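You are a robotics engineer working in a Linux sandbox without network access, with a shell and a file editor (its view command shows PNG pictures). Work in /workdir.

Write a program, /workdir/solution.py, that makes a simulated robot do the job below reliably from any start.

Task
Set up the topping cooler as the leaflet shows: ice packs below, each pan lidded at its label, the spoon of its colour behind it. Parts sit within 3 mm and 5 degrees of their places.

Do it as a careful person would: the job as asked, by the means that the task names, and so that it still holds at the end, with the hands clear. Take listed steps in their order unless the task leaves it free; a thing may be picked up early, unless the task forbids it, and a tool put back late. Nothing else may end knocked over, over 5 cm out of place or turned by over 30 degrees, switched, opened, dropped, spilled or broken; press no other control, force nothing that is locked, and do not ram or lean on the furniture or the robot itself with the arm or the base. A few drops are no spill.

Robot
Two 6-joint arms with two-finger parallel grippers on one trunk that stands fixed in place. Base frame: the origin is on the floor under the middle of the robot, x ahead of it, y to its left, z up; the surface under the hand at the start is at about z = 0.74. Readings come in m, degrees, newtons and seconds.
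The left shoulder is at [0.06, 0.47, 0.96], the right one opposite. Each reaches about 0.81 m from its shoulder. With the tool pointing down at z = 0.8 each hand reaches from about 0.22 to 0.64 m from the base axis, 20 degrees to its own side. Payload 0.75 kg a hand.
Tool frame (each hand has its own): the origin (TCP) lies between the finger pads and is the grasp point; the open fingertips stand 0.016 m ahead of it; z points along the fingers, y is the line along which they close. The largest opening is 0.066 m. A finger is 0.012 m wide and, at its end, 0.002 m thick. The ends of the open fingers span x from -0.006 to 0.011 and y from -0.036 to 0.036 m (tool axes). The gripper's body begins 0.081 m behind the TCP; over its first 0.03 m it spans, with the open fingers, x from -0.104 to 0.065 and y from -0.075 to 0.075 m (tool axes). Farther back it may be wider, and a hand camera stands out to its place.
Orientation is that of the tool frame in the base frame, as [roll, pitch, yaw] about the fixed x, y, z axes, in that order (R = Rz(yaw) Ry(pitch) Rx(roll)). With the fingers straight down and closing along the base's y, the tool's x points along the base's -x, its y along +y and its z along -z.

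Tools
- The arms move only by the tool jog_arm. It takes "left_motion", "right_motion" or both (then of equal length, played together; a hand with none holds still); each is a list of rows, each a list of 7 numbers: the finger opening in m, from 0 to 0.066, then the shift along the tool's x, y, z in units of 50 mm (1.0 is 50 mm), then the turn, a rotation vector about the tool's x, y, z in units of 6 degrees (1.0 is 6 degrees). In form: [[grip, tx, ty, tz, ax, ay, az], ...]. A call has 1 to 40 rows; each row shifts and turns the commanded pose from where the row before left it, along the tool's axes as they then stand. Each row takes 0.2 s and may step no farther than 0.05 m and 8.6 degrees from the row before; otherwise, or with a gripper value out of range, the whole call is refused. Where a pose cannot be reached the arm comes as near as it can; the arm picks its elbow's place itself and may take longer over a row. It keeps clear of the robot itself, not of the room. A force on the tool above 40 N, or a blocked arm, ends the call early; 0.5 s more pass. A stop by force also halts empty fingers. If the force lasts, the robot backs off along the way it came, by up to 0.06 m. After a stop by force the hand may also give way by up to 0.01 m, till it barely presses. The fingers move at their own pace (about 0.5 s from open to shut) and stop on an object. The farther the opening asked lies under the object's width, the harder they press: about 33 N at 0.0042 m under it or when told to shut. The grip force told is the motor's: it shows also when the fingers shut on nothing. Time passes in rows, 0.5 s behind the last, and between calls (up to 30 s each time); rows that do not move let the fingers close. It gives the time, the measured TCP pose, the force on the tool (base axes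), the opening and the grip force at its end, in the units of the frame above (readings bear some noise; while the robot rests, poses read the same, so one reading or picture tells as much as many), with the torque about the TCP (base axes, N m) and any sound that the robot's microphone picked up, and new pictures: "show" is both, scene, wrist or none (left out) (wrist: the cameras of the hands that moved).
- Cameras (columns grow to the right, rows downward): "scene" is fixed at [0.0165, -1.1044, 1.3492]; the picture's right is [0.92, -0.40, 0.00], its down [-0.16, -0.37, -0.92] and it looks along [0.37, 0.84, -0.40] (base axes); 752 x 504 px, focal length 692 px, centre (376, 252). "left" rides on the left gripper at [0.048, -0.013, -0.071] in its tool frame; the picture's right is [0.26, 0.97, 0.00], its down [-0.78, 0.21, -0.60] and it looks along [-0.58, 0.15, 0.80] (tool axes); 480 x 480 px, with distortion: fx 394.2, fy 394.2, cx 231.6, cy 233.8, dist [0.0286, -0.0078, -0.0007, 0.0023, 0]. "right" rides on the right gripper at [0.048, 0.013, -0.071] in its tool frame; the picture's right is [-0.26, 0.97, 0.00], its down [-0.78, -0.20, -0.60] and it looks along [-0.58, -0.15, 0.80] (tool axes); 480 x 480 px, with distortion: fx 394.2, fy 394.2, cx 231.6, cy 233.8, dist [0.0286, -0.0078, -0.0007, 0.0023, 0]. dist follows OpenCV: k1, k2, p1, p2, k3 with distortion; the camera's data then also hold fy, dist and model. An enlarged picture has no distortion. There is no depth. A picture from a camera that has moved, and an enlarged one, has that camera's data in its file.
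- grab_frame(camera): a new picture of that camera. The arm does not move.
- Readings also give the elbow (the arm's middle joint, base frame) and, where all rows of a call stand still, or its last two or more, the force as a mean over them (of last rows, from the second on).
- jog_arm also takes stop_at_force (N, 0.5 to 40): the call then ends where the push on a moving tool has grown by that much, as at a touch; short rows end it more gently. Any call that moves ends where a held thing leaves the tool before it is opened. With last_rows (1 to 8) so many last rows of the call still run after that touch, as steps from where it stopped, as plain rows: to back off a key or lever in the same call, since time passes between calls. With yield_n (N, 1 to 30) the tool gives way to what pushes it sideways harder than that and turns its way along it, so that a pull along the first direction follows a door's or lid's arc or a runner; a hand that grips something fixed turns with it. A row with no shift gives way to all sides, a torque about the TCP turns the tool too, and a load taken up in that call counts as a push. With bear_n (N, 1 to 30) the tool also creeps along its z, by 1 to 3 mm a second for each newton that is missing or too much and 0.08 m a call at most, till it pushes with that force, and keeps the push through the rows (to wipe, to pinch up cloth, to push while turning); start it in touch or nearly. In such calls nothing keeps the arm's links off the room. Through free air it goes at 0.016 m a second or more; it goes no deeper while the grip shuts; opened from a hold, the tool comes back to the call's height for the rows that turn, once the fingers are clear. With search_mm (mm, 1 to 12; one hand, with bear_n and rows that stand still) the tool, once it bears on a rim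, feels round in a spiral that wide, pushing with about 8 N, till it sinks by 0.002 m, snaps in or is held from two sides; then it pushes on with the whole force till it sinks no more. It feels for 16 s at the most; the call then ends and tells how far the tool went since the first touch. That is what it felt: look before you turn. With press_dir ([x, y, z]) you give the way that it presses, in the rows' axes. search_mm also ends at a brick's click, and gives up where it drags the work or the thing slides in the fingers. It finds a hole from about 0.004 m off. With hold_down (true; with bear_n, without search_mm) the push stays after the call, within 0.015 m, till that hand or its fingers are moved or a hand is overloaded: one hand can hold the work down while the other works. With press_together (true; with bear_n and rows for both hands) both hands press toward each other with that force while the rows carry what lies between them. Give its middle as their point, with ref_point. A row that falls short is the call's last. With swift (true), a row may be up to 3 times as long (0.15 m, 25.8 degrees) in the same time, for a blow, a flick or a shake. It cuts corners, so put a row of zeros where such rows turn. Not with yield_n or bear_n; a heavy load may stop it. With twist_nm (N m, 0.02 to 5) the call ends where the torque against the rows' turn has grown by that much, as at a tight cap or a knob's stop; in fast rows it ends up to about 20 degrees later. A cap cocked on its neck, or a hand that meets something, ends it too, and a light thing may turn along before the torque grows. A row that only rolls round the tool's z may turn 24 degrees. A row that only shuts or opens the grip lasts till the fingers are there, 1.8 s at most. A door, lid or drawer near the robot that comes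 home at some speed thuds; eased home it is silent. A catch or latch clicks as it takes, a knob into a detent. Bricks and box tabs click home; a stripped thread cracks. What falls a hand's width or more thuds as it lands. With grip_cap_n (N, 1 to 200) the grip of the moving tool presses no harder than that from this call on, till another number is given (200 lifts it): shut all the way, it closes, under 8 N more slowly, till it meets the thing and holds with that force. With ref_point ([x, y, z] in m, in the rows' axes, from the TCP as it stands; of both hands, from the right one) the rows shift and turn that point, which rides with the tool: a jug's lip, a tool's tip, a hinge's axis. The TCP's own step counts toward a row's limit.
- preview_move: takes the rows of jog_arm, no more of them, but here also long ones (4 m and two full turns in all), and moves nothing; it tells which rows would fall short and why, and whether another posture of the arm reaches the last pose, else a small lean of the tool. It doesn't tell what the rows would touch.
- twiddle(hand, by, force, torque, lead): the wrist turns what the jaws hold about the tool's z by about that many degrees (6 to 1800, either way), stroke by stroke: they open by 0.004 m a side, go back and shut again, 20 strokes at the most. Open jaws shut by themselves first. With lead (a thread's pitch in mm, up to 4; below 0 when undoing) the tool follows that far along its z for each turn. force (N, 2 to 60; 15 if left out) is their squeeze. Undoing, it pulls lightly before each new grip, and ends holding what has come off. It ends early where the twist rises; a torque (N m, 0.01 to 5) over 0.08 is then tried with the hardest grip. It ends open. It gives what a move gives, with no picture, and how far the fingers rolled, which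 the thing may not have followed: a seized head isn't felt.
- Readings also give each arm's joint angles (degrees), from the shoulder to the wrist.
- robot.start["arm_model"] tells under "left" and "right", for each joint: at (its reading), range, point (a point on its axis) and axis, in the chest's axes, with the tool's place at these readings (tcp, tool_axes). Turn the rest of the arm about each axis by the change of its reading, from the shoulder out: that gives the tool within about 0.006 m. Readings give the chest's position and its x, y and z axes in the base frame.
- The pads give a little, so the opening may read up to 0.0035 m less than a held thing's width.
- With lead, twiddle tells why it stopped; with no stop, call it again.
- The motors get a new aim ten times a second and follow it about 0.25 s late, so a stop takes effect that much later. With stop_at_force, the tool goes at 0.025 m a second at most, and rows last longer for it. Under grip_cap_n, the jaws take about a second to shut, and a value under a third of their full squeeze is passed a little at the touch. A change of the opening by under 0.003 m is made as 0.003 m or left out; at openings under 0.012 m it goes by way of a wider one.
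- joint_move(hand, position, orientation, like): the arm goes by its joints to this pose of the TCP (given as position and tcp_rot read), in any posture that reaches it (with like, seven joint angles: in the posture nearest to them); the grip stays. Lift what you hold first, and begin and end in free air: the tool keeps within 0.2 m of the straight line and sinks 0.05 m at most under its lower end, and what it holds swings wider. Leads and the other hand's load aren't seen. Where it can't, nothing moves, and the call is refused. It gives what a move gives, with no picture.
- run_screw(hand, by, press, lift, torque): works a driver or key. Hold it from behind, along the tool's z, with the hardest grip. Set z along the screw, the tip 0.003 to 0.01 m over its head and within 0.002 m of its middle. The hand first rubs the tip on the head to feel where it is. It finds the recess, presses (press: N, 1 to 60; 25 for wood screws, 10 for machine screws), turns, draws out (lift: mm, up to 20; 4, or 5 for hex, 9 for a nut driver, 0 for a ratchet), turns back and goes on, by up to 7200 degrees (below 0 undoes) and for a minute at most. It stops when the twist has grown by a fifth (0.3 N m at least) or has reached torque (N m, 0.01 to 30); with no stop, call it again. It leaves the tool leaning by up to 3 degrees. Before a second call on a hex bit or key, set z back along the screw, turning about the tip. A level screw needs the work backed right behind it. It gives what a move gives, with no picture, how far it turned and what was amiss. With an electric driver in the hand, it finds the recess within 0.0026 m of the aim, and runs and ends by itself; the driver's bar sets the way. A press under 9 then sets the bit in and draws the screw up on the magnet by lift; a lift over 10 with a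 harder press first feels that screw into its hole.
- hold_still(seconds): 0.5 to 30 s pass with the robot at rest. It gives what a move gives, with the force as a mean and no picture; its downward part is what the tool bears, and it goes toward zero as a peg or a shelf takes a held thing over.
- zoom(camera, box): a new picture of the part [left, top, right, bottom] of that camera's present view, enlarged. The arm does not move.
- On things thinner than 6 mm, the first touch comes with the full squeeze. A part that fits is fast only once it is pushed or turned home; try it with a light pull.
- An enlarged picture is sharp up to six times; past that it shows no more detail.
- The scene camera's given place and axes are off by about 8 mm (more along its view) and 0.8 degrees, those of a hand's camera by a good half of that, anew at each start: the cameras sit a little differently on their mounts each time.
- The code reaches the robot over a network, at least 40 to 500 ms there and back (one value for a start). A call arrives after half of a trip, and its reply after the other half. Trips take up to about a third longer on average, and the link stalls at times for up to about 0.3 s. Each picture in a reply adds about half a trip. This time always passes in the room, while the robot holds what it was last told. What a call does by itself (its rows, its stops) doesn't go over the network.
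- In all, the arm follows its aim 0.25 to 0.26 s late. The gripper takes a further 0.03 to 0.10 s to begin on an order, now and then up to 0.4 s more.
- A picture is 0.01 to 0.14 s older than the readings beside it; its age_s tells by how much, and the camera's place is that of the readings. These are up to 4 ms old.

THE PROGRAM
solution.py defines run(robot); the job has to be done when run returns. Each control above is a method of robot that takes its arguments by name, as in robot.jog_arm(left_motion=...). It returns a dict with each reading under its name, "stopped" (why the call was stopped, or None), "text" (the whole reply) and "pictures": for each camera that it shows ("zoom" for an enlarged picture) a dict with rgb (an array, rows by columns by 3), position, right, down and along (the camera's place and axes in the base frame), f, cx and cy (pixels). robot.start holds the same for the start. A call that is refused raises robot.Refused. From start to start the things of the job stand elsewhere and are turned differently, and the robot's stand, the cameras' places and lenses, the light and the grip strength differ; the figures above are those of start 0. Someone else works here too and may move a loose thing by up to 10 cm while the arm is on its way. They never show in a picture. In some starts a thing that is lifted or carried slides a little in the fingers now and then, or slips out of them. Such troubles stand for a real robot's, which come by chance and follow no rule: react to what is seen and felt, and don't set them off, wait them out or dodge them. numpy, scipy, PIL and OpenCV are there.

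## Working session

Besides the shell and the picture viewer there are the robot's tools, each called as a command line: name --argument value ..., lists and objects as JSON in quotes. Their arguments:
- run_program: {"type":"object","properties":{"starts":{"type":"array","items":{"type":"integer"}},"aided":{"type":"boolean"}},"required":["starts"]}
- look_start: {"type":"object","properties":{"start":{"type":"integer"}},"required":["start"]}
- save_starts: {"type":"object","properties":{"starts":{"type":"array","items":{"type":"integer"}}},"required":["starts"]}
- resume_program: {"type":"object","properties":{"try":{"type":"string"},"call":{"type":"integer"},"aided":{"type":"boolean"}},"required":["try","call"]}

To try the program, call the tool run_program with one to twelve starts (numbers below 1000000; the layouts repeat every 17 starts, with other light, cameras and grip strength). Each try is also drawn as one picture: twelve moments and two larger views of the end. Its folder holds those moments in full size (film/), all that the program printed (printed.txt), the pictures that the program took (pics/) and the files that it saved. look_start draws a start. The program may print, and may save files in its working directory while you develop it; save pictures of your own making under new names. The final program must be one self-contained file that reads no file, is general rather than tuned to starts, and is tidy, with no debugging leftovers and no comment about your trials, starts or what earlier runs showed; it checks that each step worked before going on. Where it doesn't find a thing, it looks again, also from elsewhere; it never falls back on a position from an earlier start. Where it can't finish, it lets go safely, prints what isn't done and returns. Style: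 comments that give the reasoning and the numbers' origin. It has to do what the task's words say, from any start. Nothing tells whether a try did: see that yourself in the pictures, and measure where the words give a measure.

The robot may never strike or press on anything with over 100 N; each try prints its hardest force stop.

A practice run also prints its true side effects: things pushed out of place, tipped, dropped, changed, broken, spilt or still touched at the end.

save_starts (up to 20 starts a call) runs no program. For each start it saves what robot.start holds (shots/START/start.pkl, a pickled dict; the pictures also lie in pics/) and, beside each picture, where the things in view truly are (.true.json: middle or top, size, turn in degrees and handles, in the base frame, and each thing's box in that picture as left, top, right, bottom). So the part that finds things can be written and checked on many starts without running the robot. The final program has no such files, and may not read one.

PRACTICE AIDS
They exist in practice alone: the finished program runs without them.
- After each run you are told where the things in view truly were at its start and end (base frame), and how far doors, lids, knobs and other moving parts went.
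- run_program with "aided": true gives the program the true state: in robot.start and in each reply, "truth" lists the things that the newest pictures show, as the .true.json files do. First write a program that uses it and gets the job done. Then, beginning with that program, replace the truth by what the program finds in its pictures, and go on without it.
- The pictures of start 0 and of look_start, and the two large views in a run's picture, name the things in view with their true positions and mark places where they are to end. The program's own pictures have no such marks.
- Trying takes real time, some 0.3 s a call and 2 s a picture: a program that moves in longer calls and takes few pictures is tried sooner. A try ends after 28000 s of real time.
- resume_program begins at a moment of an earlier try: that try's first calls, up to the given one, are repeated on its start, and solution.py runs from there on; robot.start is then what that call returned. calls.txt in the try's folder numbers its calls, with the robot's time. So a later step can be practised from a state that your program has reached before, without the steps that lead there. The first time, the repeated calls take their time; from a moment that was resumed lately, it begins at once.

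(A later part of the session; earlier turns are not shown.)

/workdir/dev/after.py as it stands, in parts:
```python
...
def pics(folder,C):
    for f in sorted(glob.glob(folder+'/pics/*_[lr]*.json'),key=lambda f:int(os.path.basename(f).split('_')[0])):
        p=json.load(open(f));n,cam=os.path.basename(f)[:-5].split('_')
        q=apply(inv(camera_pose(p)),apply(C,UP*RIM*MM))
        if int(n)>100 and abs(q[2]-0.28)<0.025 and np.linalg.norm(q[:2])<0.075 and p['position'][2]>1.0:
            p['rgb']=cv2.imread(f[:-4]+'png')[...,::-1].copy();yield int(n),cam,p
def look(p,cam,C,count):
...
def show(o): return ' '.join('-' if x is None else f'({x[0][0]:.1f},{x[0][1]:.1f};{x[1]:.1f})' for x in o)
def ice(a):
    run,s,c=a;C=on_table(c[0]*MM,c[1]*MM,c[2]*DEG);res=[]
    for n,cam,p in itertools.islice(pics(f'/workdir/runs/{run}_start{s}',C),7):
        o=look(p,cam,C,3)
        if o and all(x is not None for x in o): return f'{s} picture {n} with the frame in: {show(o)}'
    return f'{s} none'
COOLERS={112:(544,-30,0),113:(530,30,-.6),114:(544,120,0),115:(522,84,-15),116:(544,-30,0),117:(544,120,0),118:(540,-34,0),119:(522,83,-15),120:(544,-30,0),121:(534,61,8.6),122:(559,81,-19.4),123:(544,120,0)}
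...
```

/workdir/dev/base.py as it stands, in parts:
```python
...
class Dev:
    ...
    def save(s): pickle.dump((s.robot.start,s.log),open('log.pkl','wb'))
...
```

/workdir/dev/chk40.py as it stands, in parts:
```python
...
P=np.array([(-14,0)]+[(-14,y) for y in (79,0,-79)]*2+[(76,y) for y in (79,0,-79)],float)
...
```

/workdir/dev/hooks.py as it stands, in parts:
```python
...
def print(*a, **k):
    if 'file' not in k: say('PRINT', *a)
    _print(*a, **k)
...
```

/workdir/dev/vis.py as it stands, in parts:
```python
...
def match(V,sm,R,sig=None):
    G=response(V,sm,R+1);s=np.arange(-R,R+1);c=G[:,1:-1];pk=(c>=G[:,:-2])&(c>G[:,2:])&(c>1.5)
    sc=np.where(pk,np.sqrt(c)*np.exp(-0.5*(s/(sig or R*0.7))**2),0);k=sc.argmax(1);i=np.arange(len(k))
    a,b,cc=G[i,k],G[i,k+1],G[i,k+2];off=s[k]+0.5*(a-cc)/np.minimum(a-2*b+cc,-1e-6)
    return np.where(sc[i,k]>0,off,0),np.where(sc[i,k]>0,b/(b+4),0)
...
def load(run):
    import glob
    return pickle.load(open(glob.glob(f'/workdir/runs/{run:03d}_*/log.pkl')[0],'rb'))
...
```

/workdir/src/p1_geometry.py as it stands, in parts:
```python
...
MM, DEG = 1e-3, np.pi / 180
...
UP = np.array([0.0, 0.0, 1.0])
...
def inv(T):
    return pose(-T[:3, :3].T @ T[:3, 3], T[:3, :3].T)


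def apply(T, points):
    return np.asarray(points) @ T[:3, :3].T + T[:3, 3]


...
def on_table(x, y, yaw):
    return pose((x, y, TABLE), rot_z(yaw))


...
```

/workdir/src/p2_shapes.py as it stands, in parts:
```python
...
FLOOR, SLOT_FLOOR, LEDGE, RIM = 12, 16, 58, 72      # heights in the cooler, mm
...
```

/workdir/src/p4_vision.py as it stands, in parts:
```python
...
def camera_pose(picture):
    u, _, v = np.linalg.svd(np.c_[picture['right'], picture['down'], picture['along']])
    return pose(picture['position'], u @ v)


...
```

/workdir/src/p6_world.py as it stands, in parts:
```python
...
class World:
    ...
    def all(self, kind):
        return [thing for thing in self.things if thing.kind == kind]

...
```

```bash
cd /workdir && cat > dev/chk46.py <<'E'
import numpy as np
from scipy.optimize import least_squares
# frame, pans r b br, lids r b br, spoons r b br: x y yaw (mm, degrees)
D={153:"518 90 -110 544 165 -110 517 90 -110 491 16 70 544 164 70 517 89 -110 491 16 -110 630 132 -110 604 58 -110 577 -16 -110",
154:"511 -32 -90 510 47 90 511 -33 90 511 -111 -90 511 47 -90 511 -32 -90 512 -110 -90 602 48 -90 602 -32 -90 603 -110 -90",
155:"520 56 99 507 135 -81 520 56 -81 533 -21 -81 507 135 99 521 57 -81 533 -21 -81 598 149 -81 611 70 -81 623 -6 -81",
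156:"547 86 71 573 161 -109 546 87 71 521 11 70 573 161 71 546 86 71 521 11 71 659 130 -110 633 55 -109 608 -17 -109",
157:"530 120 90 529 199 -90 530 120 -90 529 41 -90 529 199 90 530 119 -90 530 41 -90 622 198 -90 622 119 -90 622 41 -92",
170:"516 92 -110 543 166 -110 516 92 -110 488 18 69 543 165 70 516 92 -110 488 17 -111 630 133 -110 603 60 -110 575 -15 -110",
171:"510 -33 -90 511 47 90 510 -33 -90 510 -112 -90 512 46 -90 510 -33 -90 510 -111 -90 602 45 -90 602 -33 -90 602 -112 -90",
172:"517 58 90 516 136 -90 517 57 -89 516 -21 -90 515 136 -90 518 57 -89 517 -21 -90 608 136 -90 608 57 -90 609 -22 -90",
173:"546 88 71 572 163 71 546 88 71 521 13 72 573 163 71 546 88 71 521 13 -109 659 133 -109 634 59 -109 608 -17 -109",
174:"530 120 90 529 199 -90 529 121 -90 530 41 -90 529 199 90 529 121 90 530 41 -90 622 199 -91 622 119 -89 622 41 -90"}
still={157:120,174:120}
E
sed -n '/^N=/,$p' dev/chk40.py >> dev/chk46.py && python3 dev/chk46.py | tee /tmp/c46.txt
cat > dev/after46.py <<'E'
from after import *
import re
CO={int(m[1]):tuple(map(float,m[2].split(','))) for m in (re.match(r'(\d+) cooler~\((.*?)\)',l) for l in open('/tmp/c46.txt'))}
def pics2(folder,C):
    for f in sorted(glob.glob(folder+'/pics/*_[lr]*.json'),key=lambda f:int(os.path.basename(f).split('_')[0])):
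        p=json.load(open(f));n,cam=os.path.basename(f)[:-5].split('_')
        q=apply(inv(camera_pose(p)),apply(C,UP*RIM*MM))
        if 80<int(n)<450 and abs(q[2]-0.28)<0.035 and np.linalg.norm(q[:2])<0.11 and p['position'][2]>1.0:
            p['rgb']=cv2.imread(f[:-4]+'png')[...,::-1].copy();yield int(n),cam,p
def one(s):
    c=CO[s];C=on_table(c[0]*MM,c[1]*MM,c[2]*DEG)
    for n,cam,p in pics2(f'/workdir/runs/046_start{s}',C):
        o=look(p,cam,C,3)
        if o and all(x is not None for x in o): return f'{s} {n}{cam[0]} ice, ice, frame: {show(o)}',cv2.putText(p['rgb'].copy(),f'{s}:{n}',(5,30),0,1,(255,255,0),2)
    return f'{s} none',np.zeros((480,480,3))
with Pool(2) as P:
    A=[]
    for t,im in P.imap(one,CO): print(t,flush=True);A.append(im)
save([cv2.resize(np.float32(i),(270,270),interpolation=cv2.INTER_AREA) for i in A],'ice46.png',5)
E
cd dev && python3 after46.py; ls ice46.png; cd ..; cat runs/04[56]_start*/printed.txt | sed 's/(row.*//; s/\(red\|blue\|brown\|left\|right\) //' | sort | uniq -c; for k in slipped "in the way" "was stopped" "not where"; do echo "$k: $(grep -l "$k" runs/04[56]_start*/printed.txt | wc -l) tries"; done
```

```text
153 cooler~(530.5,84.9,-20.0) | fitted: spB 2.3 mm, non-spoon 1.1, 0.0 deg
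154 cooler~(524.5,-31.9,0.4) | fitted: spR 2.1 mm, non-spoon 1.4, 0.4 deg
155 cooler~(533.7,58.5,9.2) | fitted: spB 2.4 mm, non-spoon 1.3, 0.2 deg
156 cooler~(559.8,81.6,-19.2) | fitted: spBr 2.6 mm, non-spoon 1.0, 0.8 deg
157 cooler~(543.8,119.7,-0.1) | fitted: spBr 2.4 mm, non-spoon 1.0, 1.9 deg | as at start: spR 2.2 mm, non-spoon 1.0, 2.0 deg
170 cooler~(529.3,86.8,-20.5) | fitted: spB 2.5 mm, non-spoon 1.0, 0.5 deg
171 cooler~(524.0,-33.0,-0.2) | fitted: spBr 2.3 mm, non-spoon 1.7, 0.2 deg
172 cooler~(530.4,57.2,0.0) | fitted: spBr 2.5 mm, non-spoon 1.6, 1.0 deg
173 cooler~(559.6,83.5,-18.8) | fitted: spB 2.4 mm, non-spoon 1.2, 0.8 deg
174 cooler~(543.8,119.9,-0.1) | fitted: spB 2.3 mm, non-spoon 1.3, 1.1 deg | as at start: spB 2.2 mm, non-spoon 1.4, 1.0 deg
153 387l ice, ice, frame: (-0.7,-0.7;0.2) (-0.4,1.8;1.4) (-0.2,0.6;0.2)
154 295r ice, ice, frame: (-1.1,-0.2;0.3) (-0.6,2.2;0.4) (-0.6,-0.2;0.2)
155 290l ice, ice, frame: (0.4,-0.0;0.5) (-0.6,-0.8;0.0) (-1.2,-1.1;0.0)
156 300l ice, ice, frame: (-0.9,-1.6;0.2) (-1.1,-0.8;0.6) (-0.5,0.0;0.1)
157 none
170 241l ice, ice, frame: (-1.2,-1.1;0.4) (0.3,0.5;0.4) (-0.3,1.1;0.1)
171 272l ice, ice, frame: (1.0,1.6;0.3) (-0.1,1.1;1.0) (0.4,0.6;0.2)
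172 291l ice, ice, frame: (-0.8,-1.3;0.2) (-0.8,-0.1;0.2) (-0.7,0.5;0.2)
173 300l ice, ice, frame: (0.5,-0.5;0.5) (-0.0,-1.6;0.1) (-0.5,-1.0;0.2)
174 none
ice46.png
      3 something is in the way of the hand; trying again
      3 the arm was stopped 
      3 the ice pack has slipped out of the fingers; trying again
      3 the ice pack is not where it was; trying again
      1 the lid has slipped out of the fingers; trying again
      7 the lid is not where it was; trying again
      2 the pan has slipped out of the fingers; trying again
      4 the pan is not where it was; trying again
      2 the spoon has slipped out of the fingers; trying again
      1 the spoon is not where it was; trying again
slipped: 5 tries
in the way: 2 tries
was stopped: 3 tries
not where: 12 tries
```

View /workdir/dev/ice46.png

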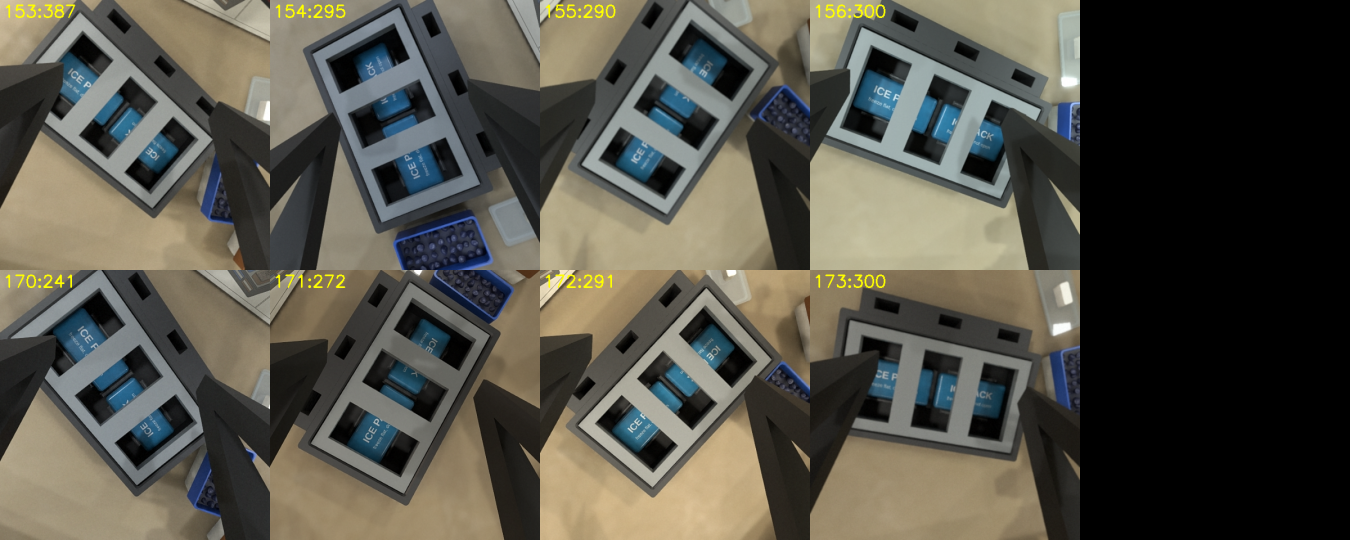

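```bash
cd /workdir/dev && cat > after46b.py <<'E'
from after import *
C=on_table(.544,.12,0);A=[]
for s in (157,174):
    for f in sorted(glob.glob(f'/workdir/runs/046_start{s}/pics/*_[lr]*.json'),key=lambda f:int(os.path.basename(f).split('_')[0])):
        p=json.load(open(f));n,cam=os.path.basename(f)[:-5].split('_');q=apply(inv(camera_pose(p)),apply(C,UP*RIM*MM))
        if 60<int(n)<260 and abs(q[2]-0.28)<0.05 and np.linalg.norm(q[:2])<0.13 and p['position'][2]>1.0:
            p['rgb']=cv2.imread(f[:-4]+'png')[...,::-1].copy()
            print(s,n,cam,[o and show(o) for o in (look(p,cam,C,2),look(p,cam,C,3))],flush=True)
            A.append(cv2.putText(p['rgb'].copy(),f'{s}:{n}',(5,30),0,1,(255,255,0),2))
A=[cv2.resize(i,(256,256),interpolation=cv2.INTER_AREA) for i in A[:10]];A+=[np.zeros((256,256,3),np.uint8)]*(-len(A)%5)
top=np.vstack([np.hstack(A[i:i+5]) for i in range(0,len(A),5)])[...,::-1];B=[]
for s in (153,154,155,156,157,170,171,172,173,174):
    f=max(glob.glob(f'/workdir/runs/046_start{s}/pics/*_[lr]*.png'),key=lambda f:int(os.path.basename(f).split('_')[0]))
    B.append(cv2.putText(cv2.resize(cv2.imread(f),(256,256),interpolation=cv2.INTER_AREA),f'{s} end',(5,20),0,.6,(0,255,255),2))
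cv2.imwrite('/workdir/dev/ends46.png',np.vstack([top,np.hstack(B[:5]),np.hstack(B[5:])]))
E
python3 after46b.py; cd ..; cmp solution.py runs/046_start174/solution.py && echo "solution.py = build tried in 045 and 046"
```

```text
157 061 right ['- -', '- - -']
157 063 right ['- -', '- - -']
157 111 left ['(-1.3,-1.2;0.1) -', '- - -']
157 150 left ['(-1.3,-1.2;0.0) (-0.7,-1.0;0.4)', '(-1.4,-1.2;0.1) (-0.7,-1.0;0.3) -']
157 197 left [None, '- (-0.7,-0.9;0.1) (0.2,0.3;0.0)']
157 244 right ['- -', '- (-0.1,-1.2;0.1) (0.5,-0.1;0.1)']
174 061 right ['- -', '- - -']
174 063 right ['- -', '- - -']
174 113 left ['(0.7,-1.4;0.0) -', '(0.6,-1.4;0.1) - -']
174 148 left ['(0.7,-1.3;0.1) (0.9,-1.4;0.6)', '(-0.5,-1.4;0.2) (0.9,-1.4;0.5) -']
174 186 left ['- -', '- (0.8,-1.2;0.5) (0.2,-0.3;0.3)']
174 224 right ['- -', '- (1.2,-1.9;0.1) (0.0,-0.1;0.2)']
solution.py = build tried in 045 and 046
```

View /workdir/dev/ends46.png

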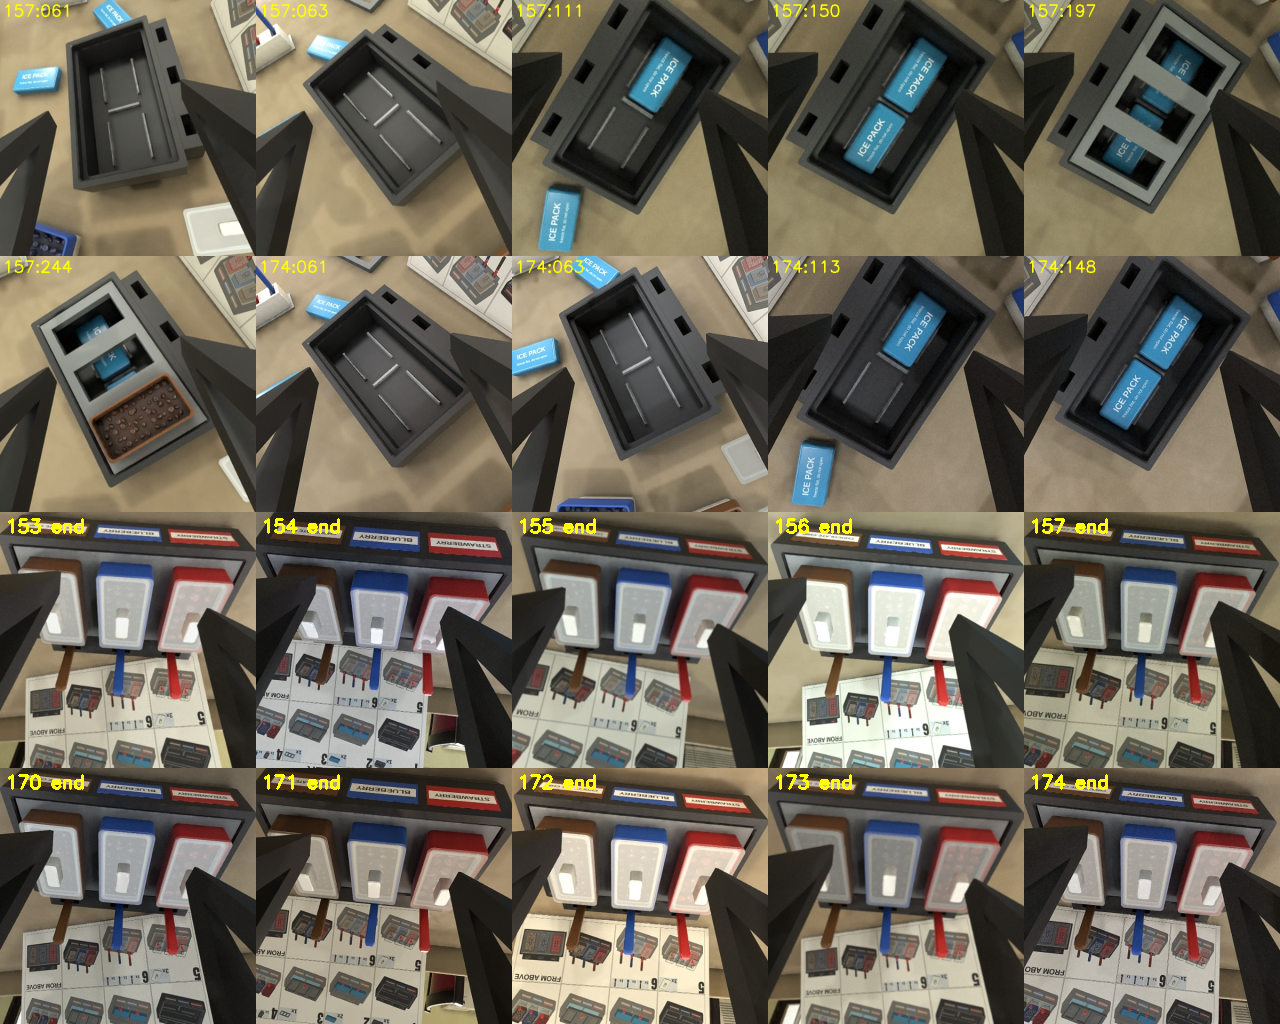

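```bash
cd /workdir && cmp solution.py dev/final_045.py && echo identical && python3 -m py_compile solution.py && echo compiles && wc -l solution.py && grep -nE "open\(|imwrite|\.save\(|pickle|np\.load|truth|imread" solution.py | head -20; grep -nE "^import|^from" solution.py; sed -n 1,50p solution.py
```

```text
identical
compiles
2624 solution.py
11:import copy
12:import itertools
13:from collections import namedtuple
15:import cv2
16:import numpy as np
17:from scipy.linalg import block_diag
18:from scipy.spatial import ConvexHull, cKDTree
19:from scipy.spatial.transform import Rotation
"""Sets up the topping cooler in the leaflet's order: ice packs, frame, pans, lids, spoons.

The joint readings are off by degrees, while the parts have about a millimetre of play.  So the
program first calibrates both arms on the cooler, and from then on measures every part by fitting
its edges to the pictures: before it is taken, in the fingers, and after it is let go.  Neither arm
reaches all places; a part that has to change hands or grip is set down on a free spot in between.

Lengths are in m and angles in rad, except in the drawings of the parts and the hand (mm).  The
parts' sizes were measured with the cameras; the robot's are those of its description.
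"""
import copy
import itertools
from collections import namedtuple

import cv2
import numpy as np
from scipy.linalg import block_diag
from scipy.spatial import ConvexHull, cKDTree
from scipy.spatial.transform import Rotation

MM, DEG = 1e-3, np.pi / 180
TABLE = 0.74        # height of the counter
OPEN = 0.066        # widest opening of the fingers
UP = np.array([0.0, 0.0, 1.0])


class Trouble(Exception):
    """A step could not be done; the text says which."""


class Blocked(Trouble):
    """A hand does not get down to where it should."""


class Lost(Trouble):
    """A thing is not where it was thought to be."""

    def __init__(self, thing, how='is not where it was'):
        super().__init__(f'the {thing.name} {how}')
        self.thing = thing


# ---------------------------------------------------------------------------- poses

HALF_TURN = np.diag([-1.0, -1, 1, 1])       # about the upright axis
FACE_DOWN = np.diag([1.0, -1, -1, 1])       # half a turn about the long axis


def pose(position=(0, 0, 0), rotation=np.eye(3)):
    T = np.eye(4)
```

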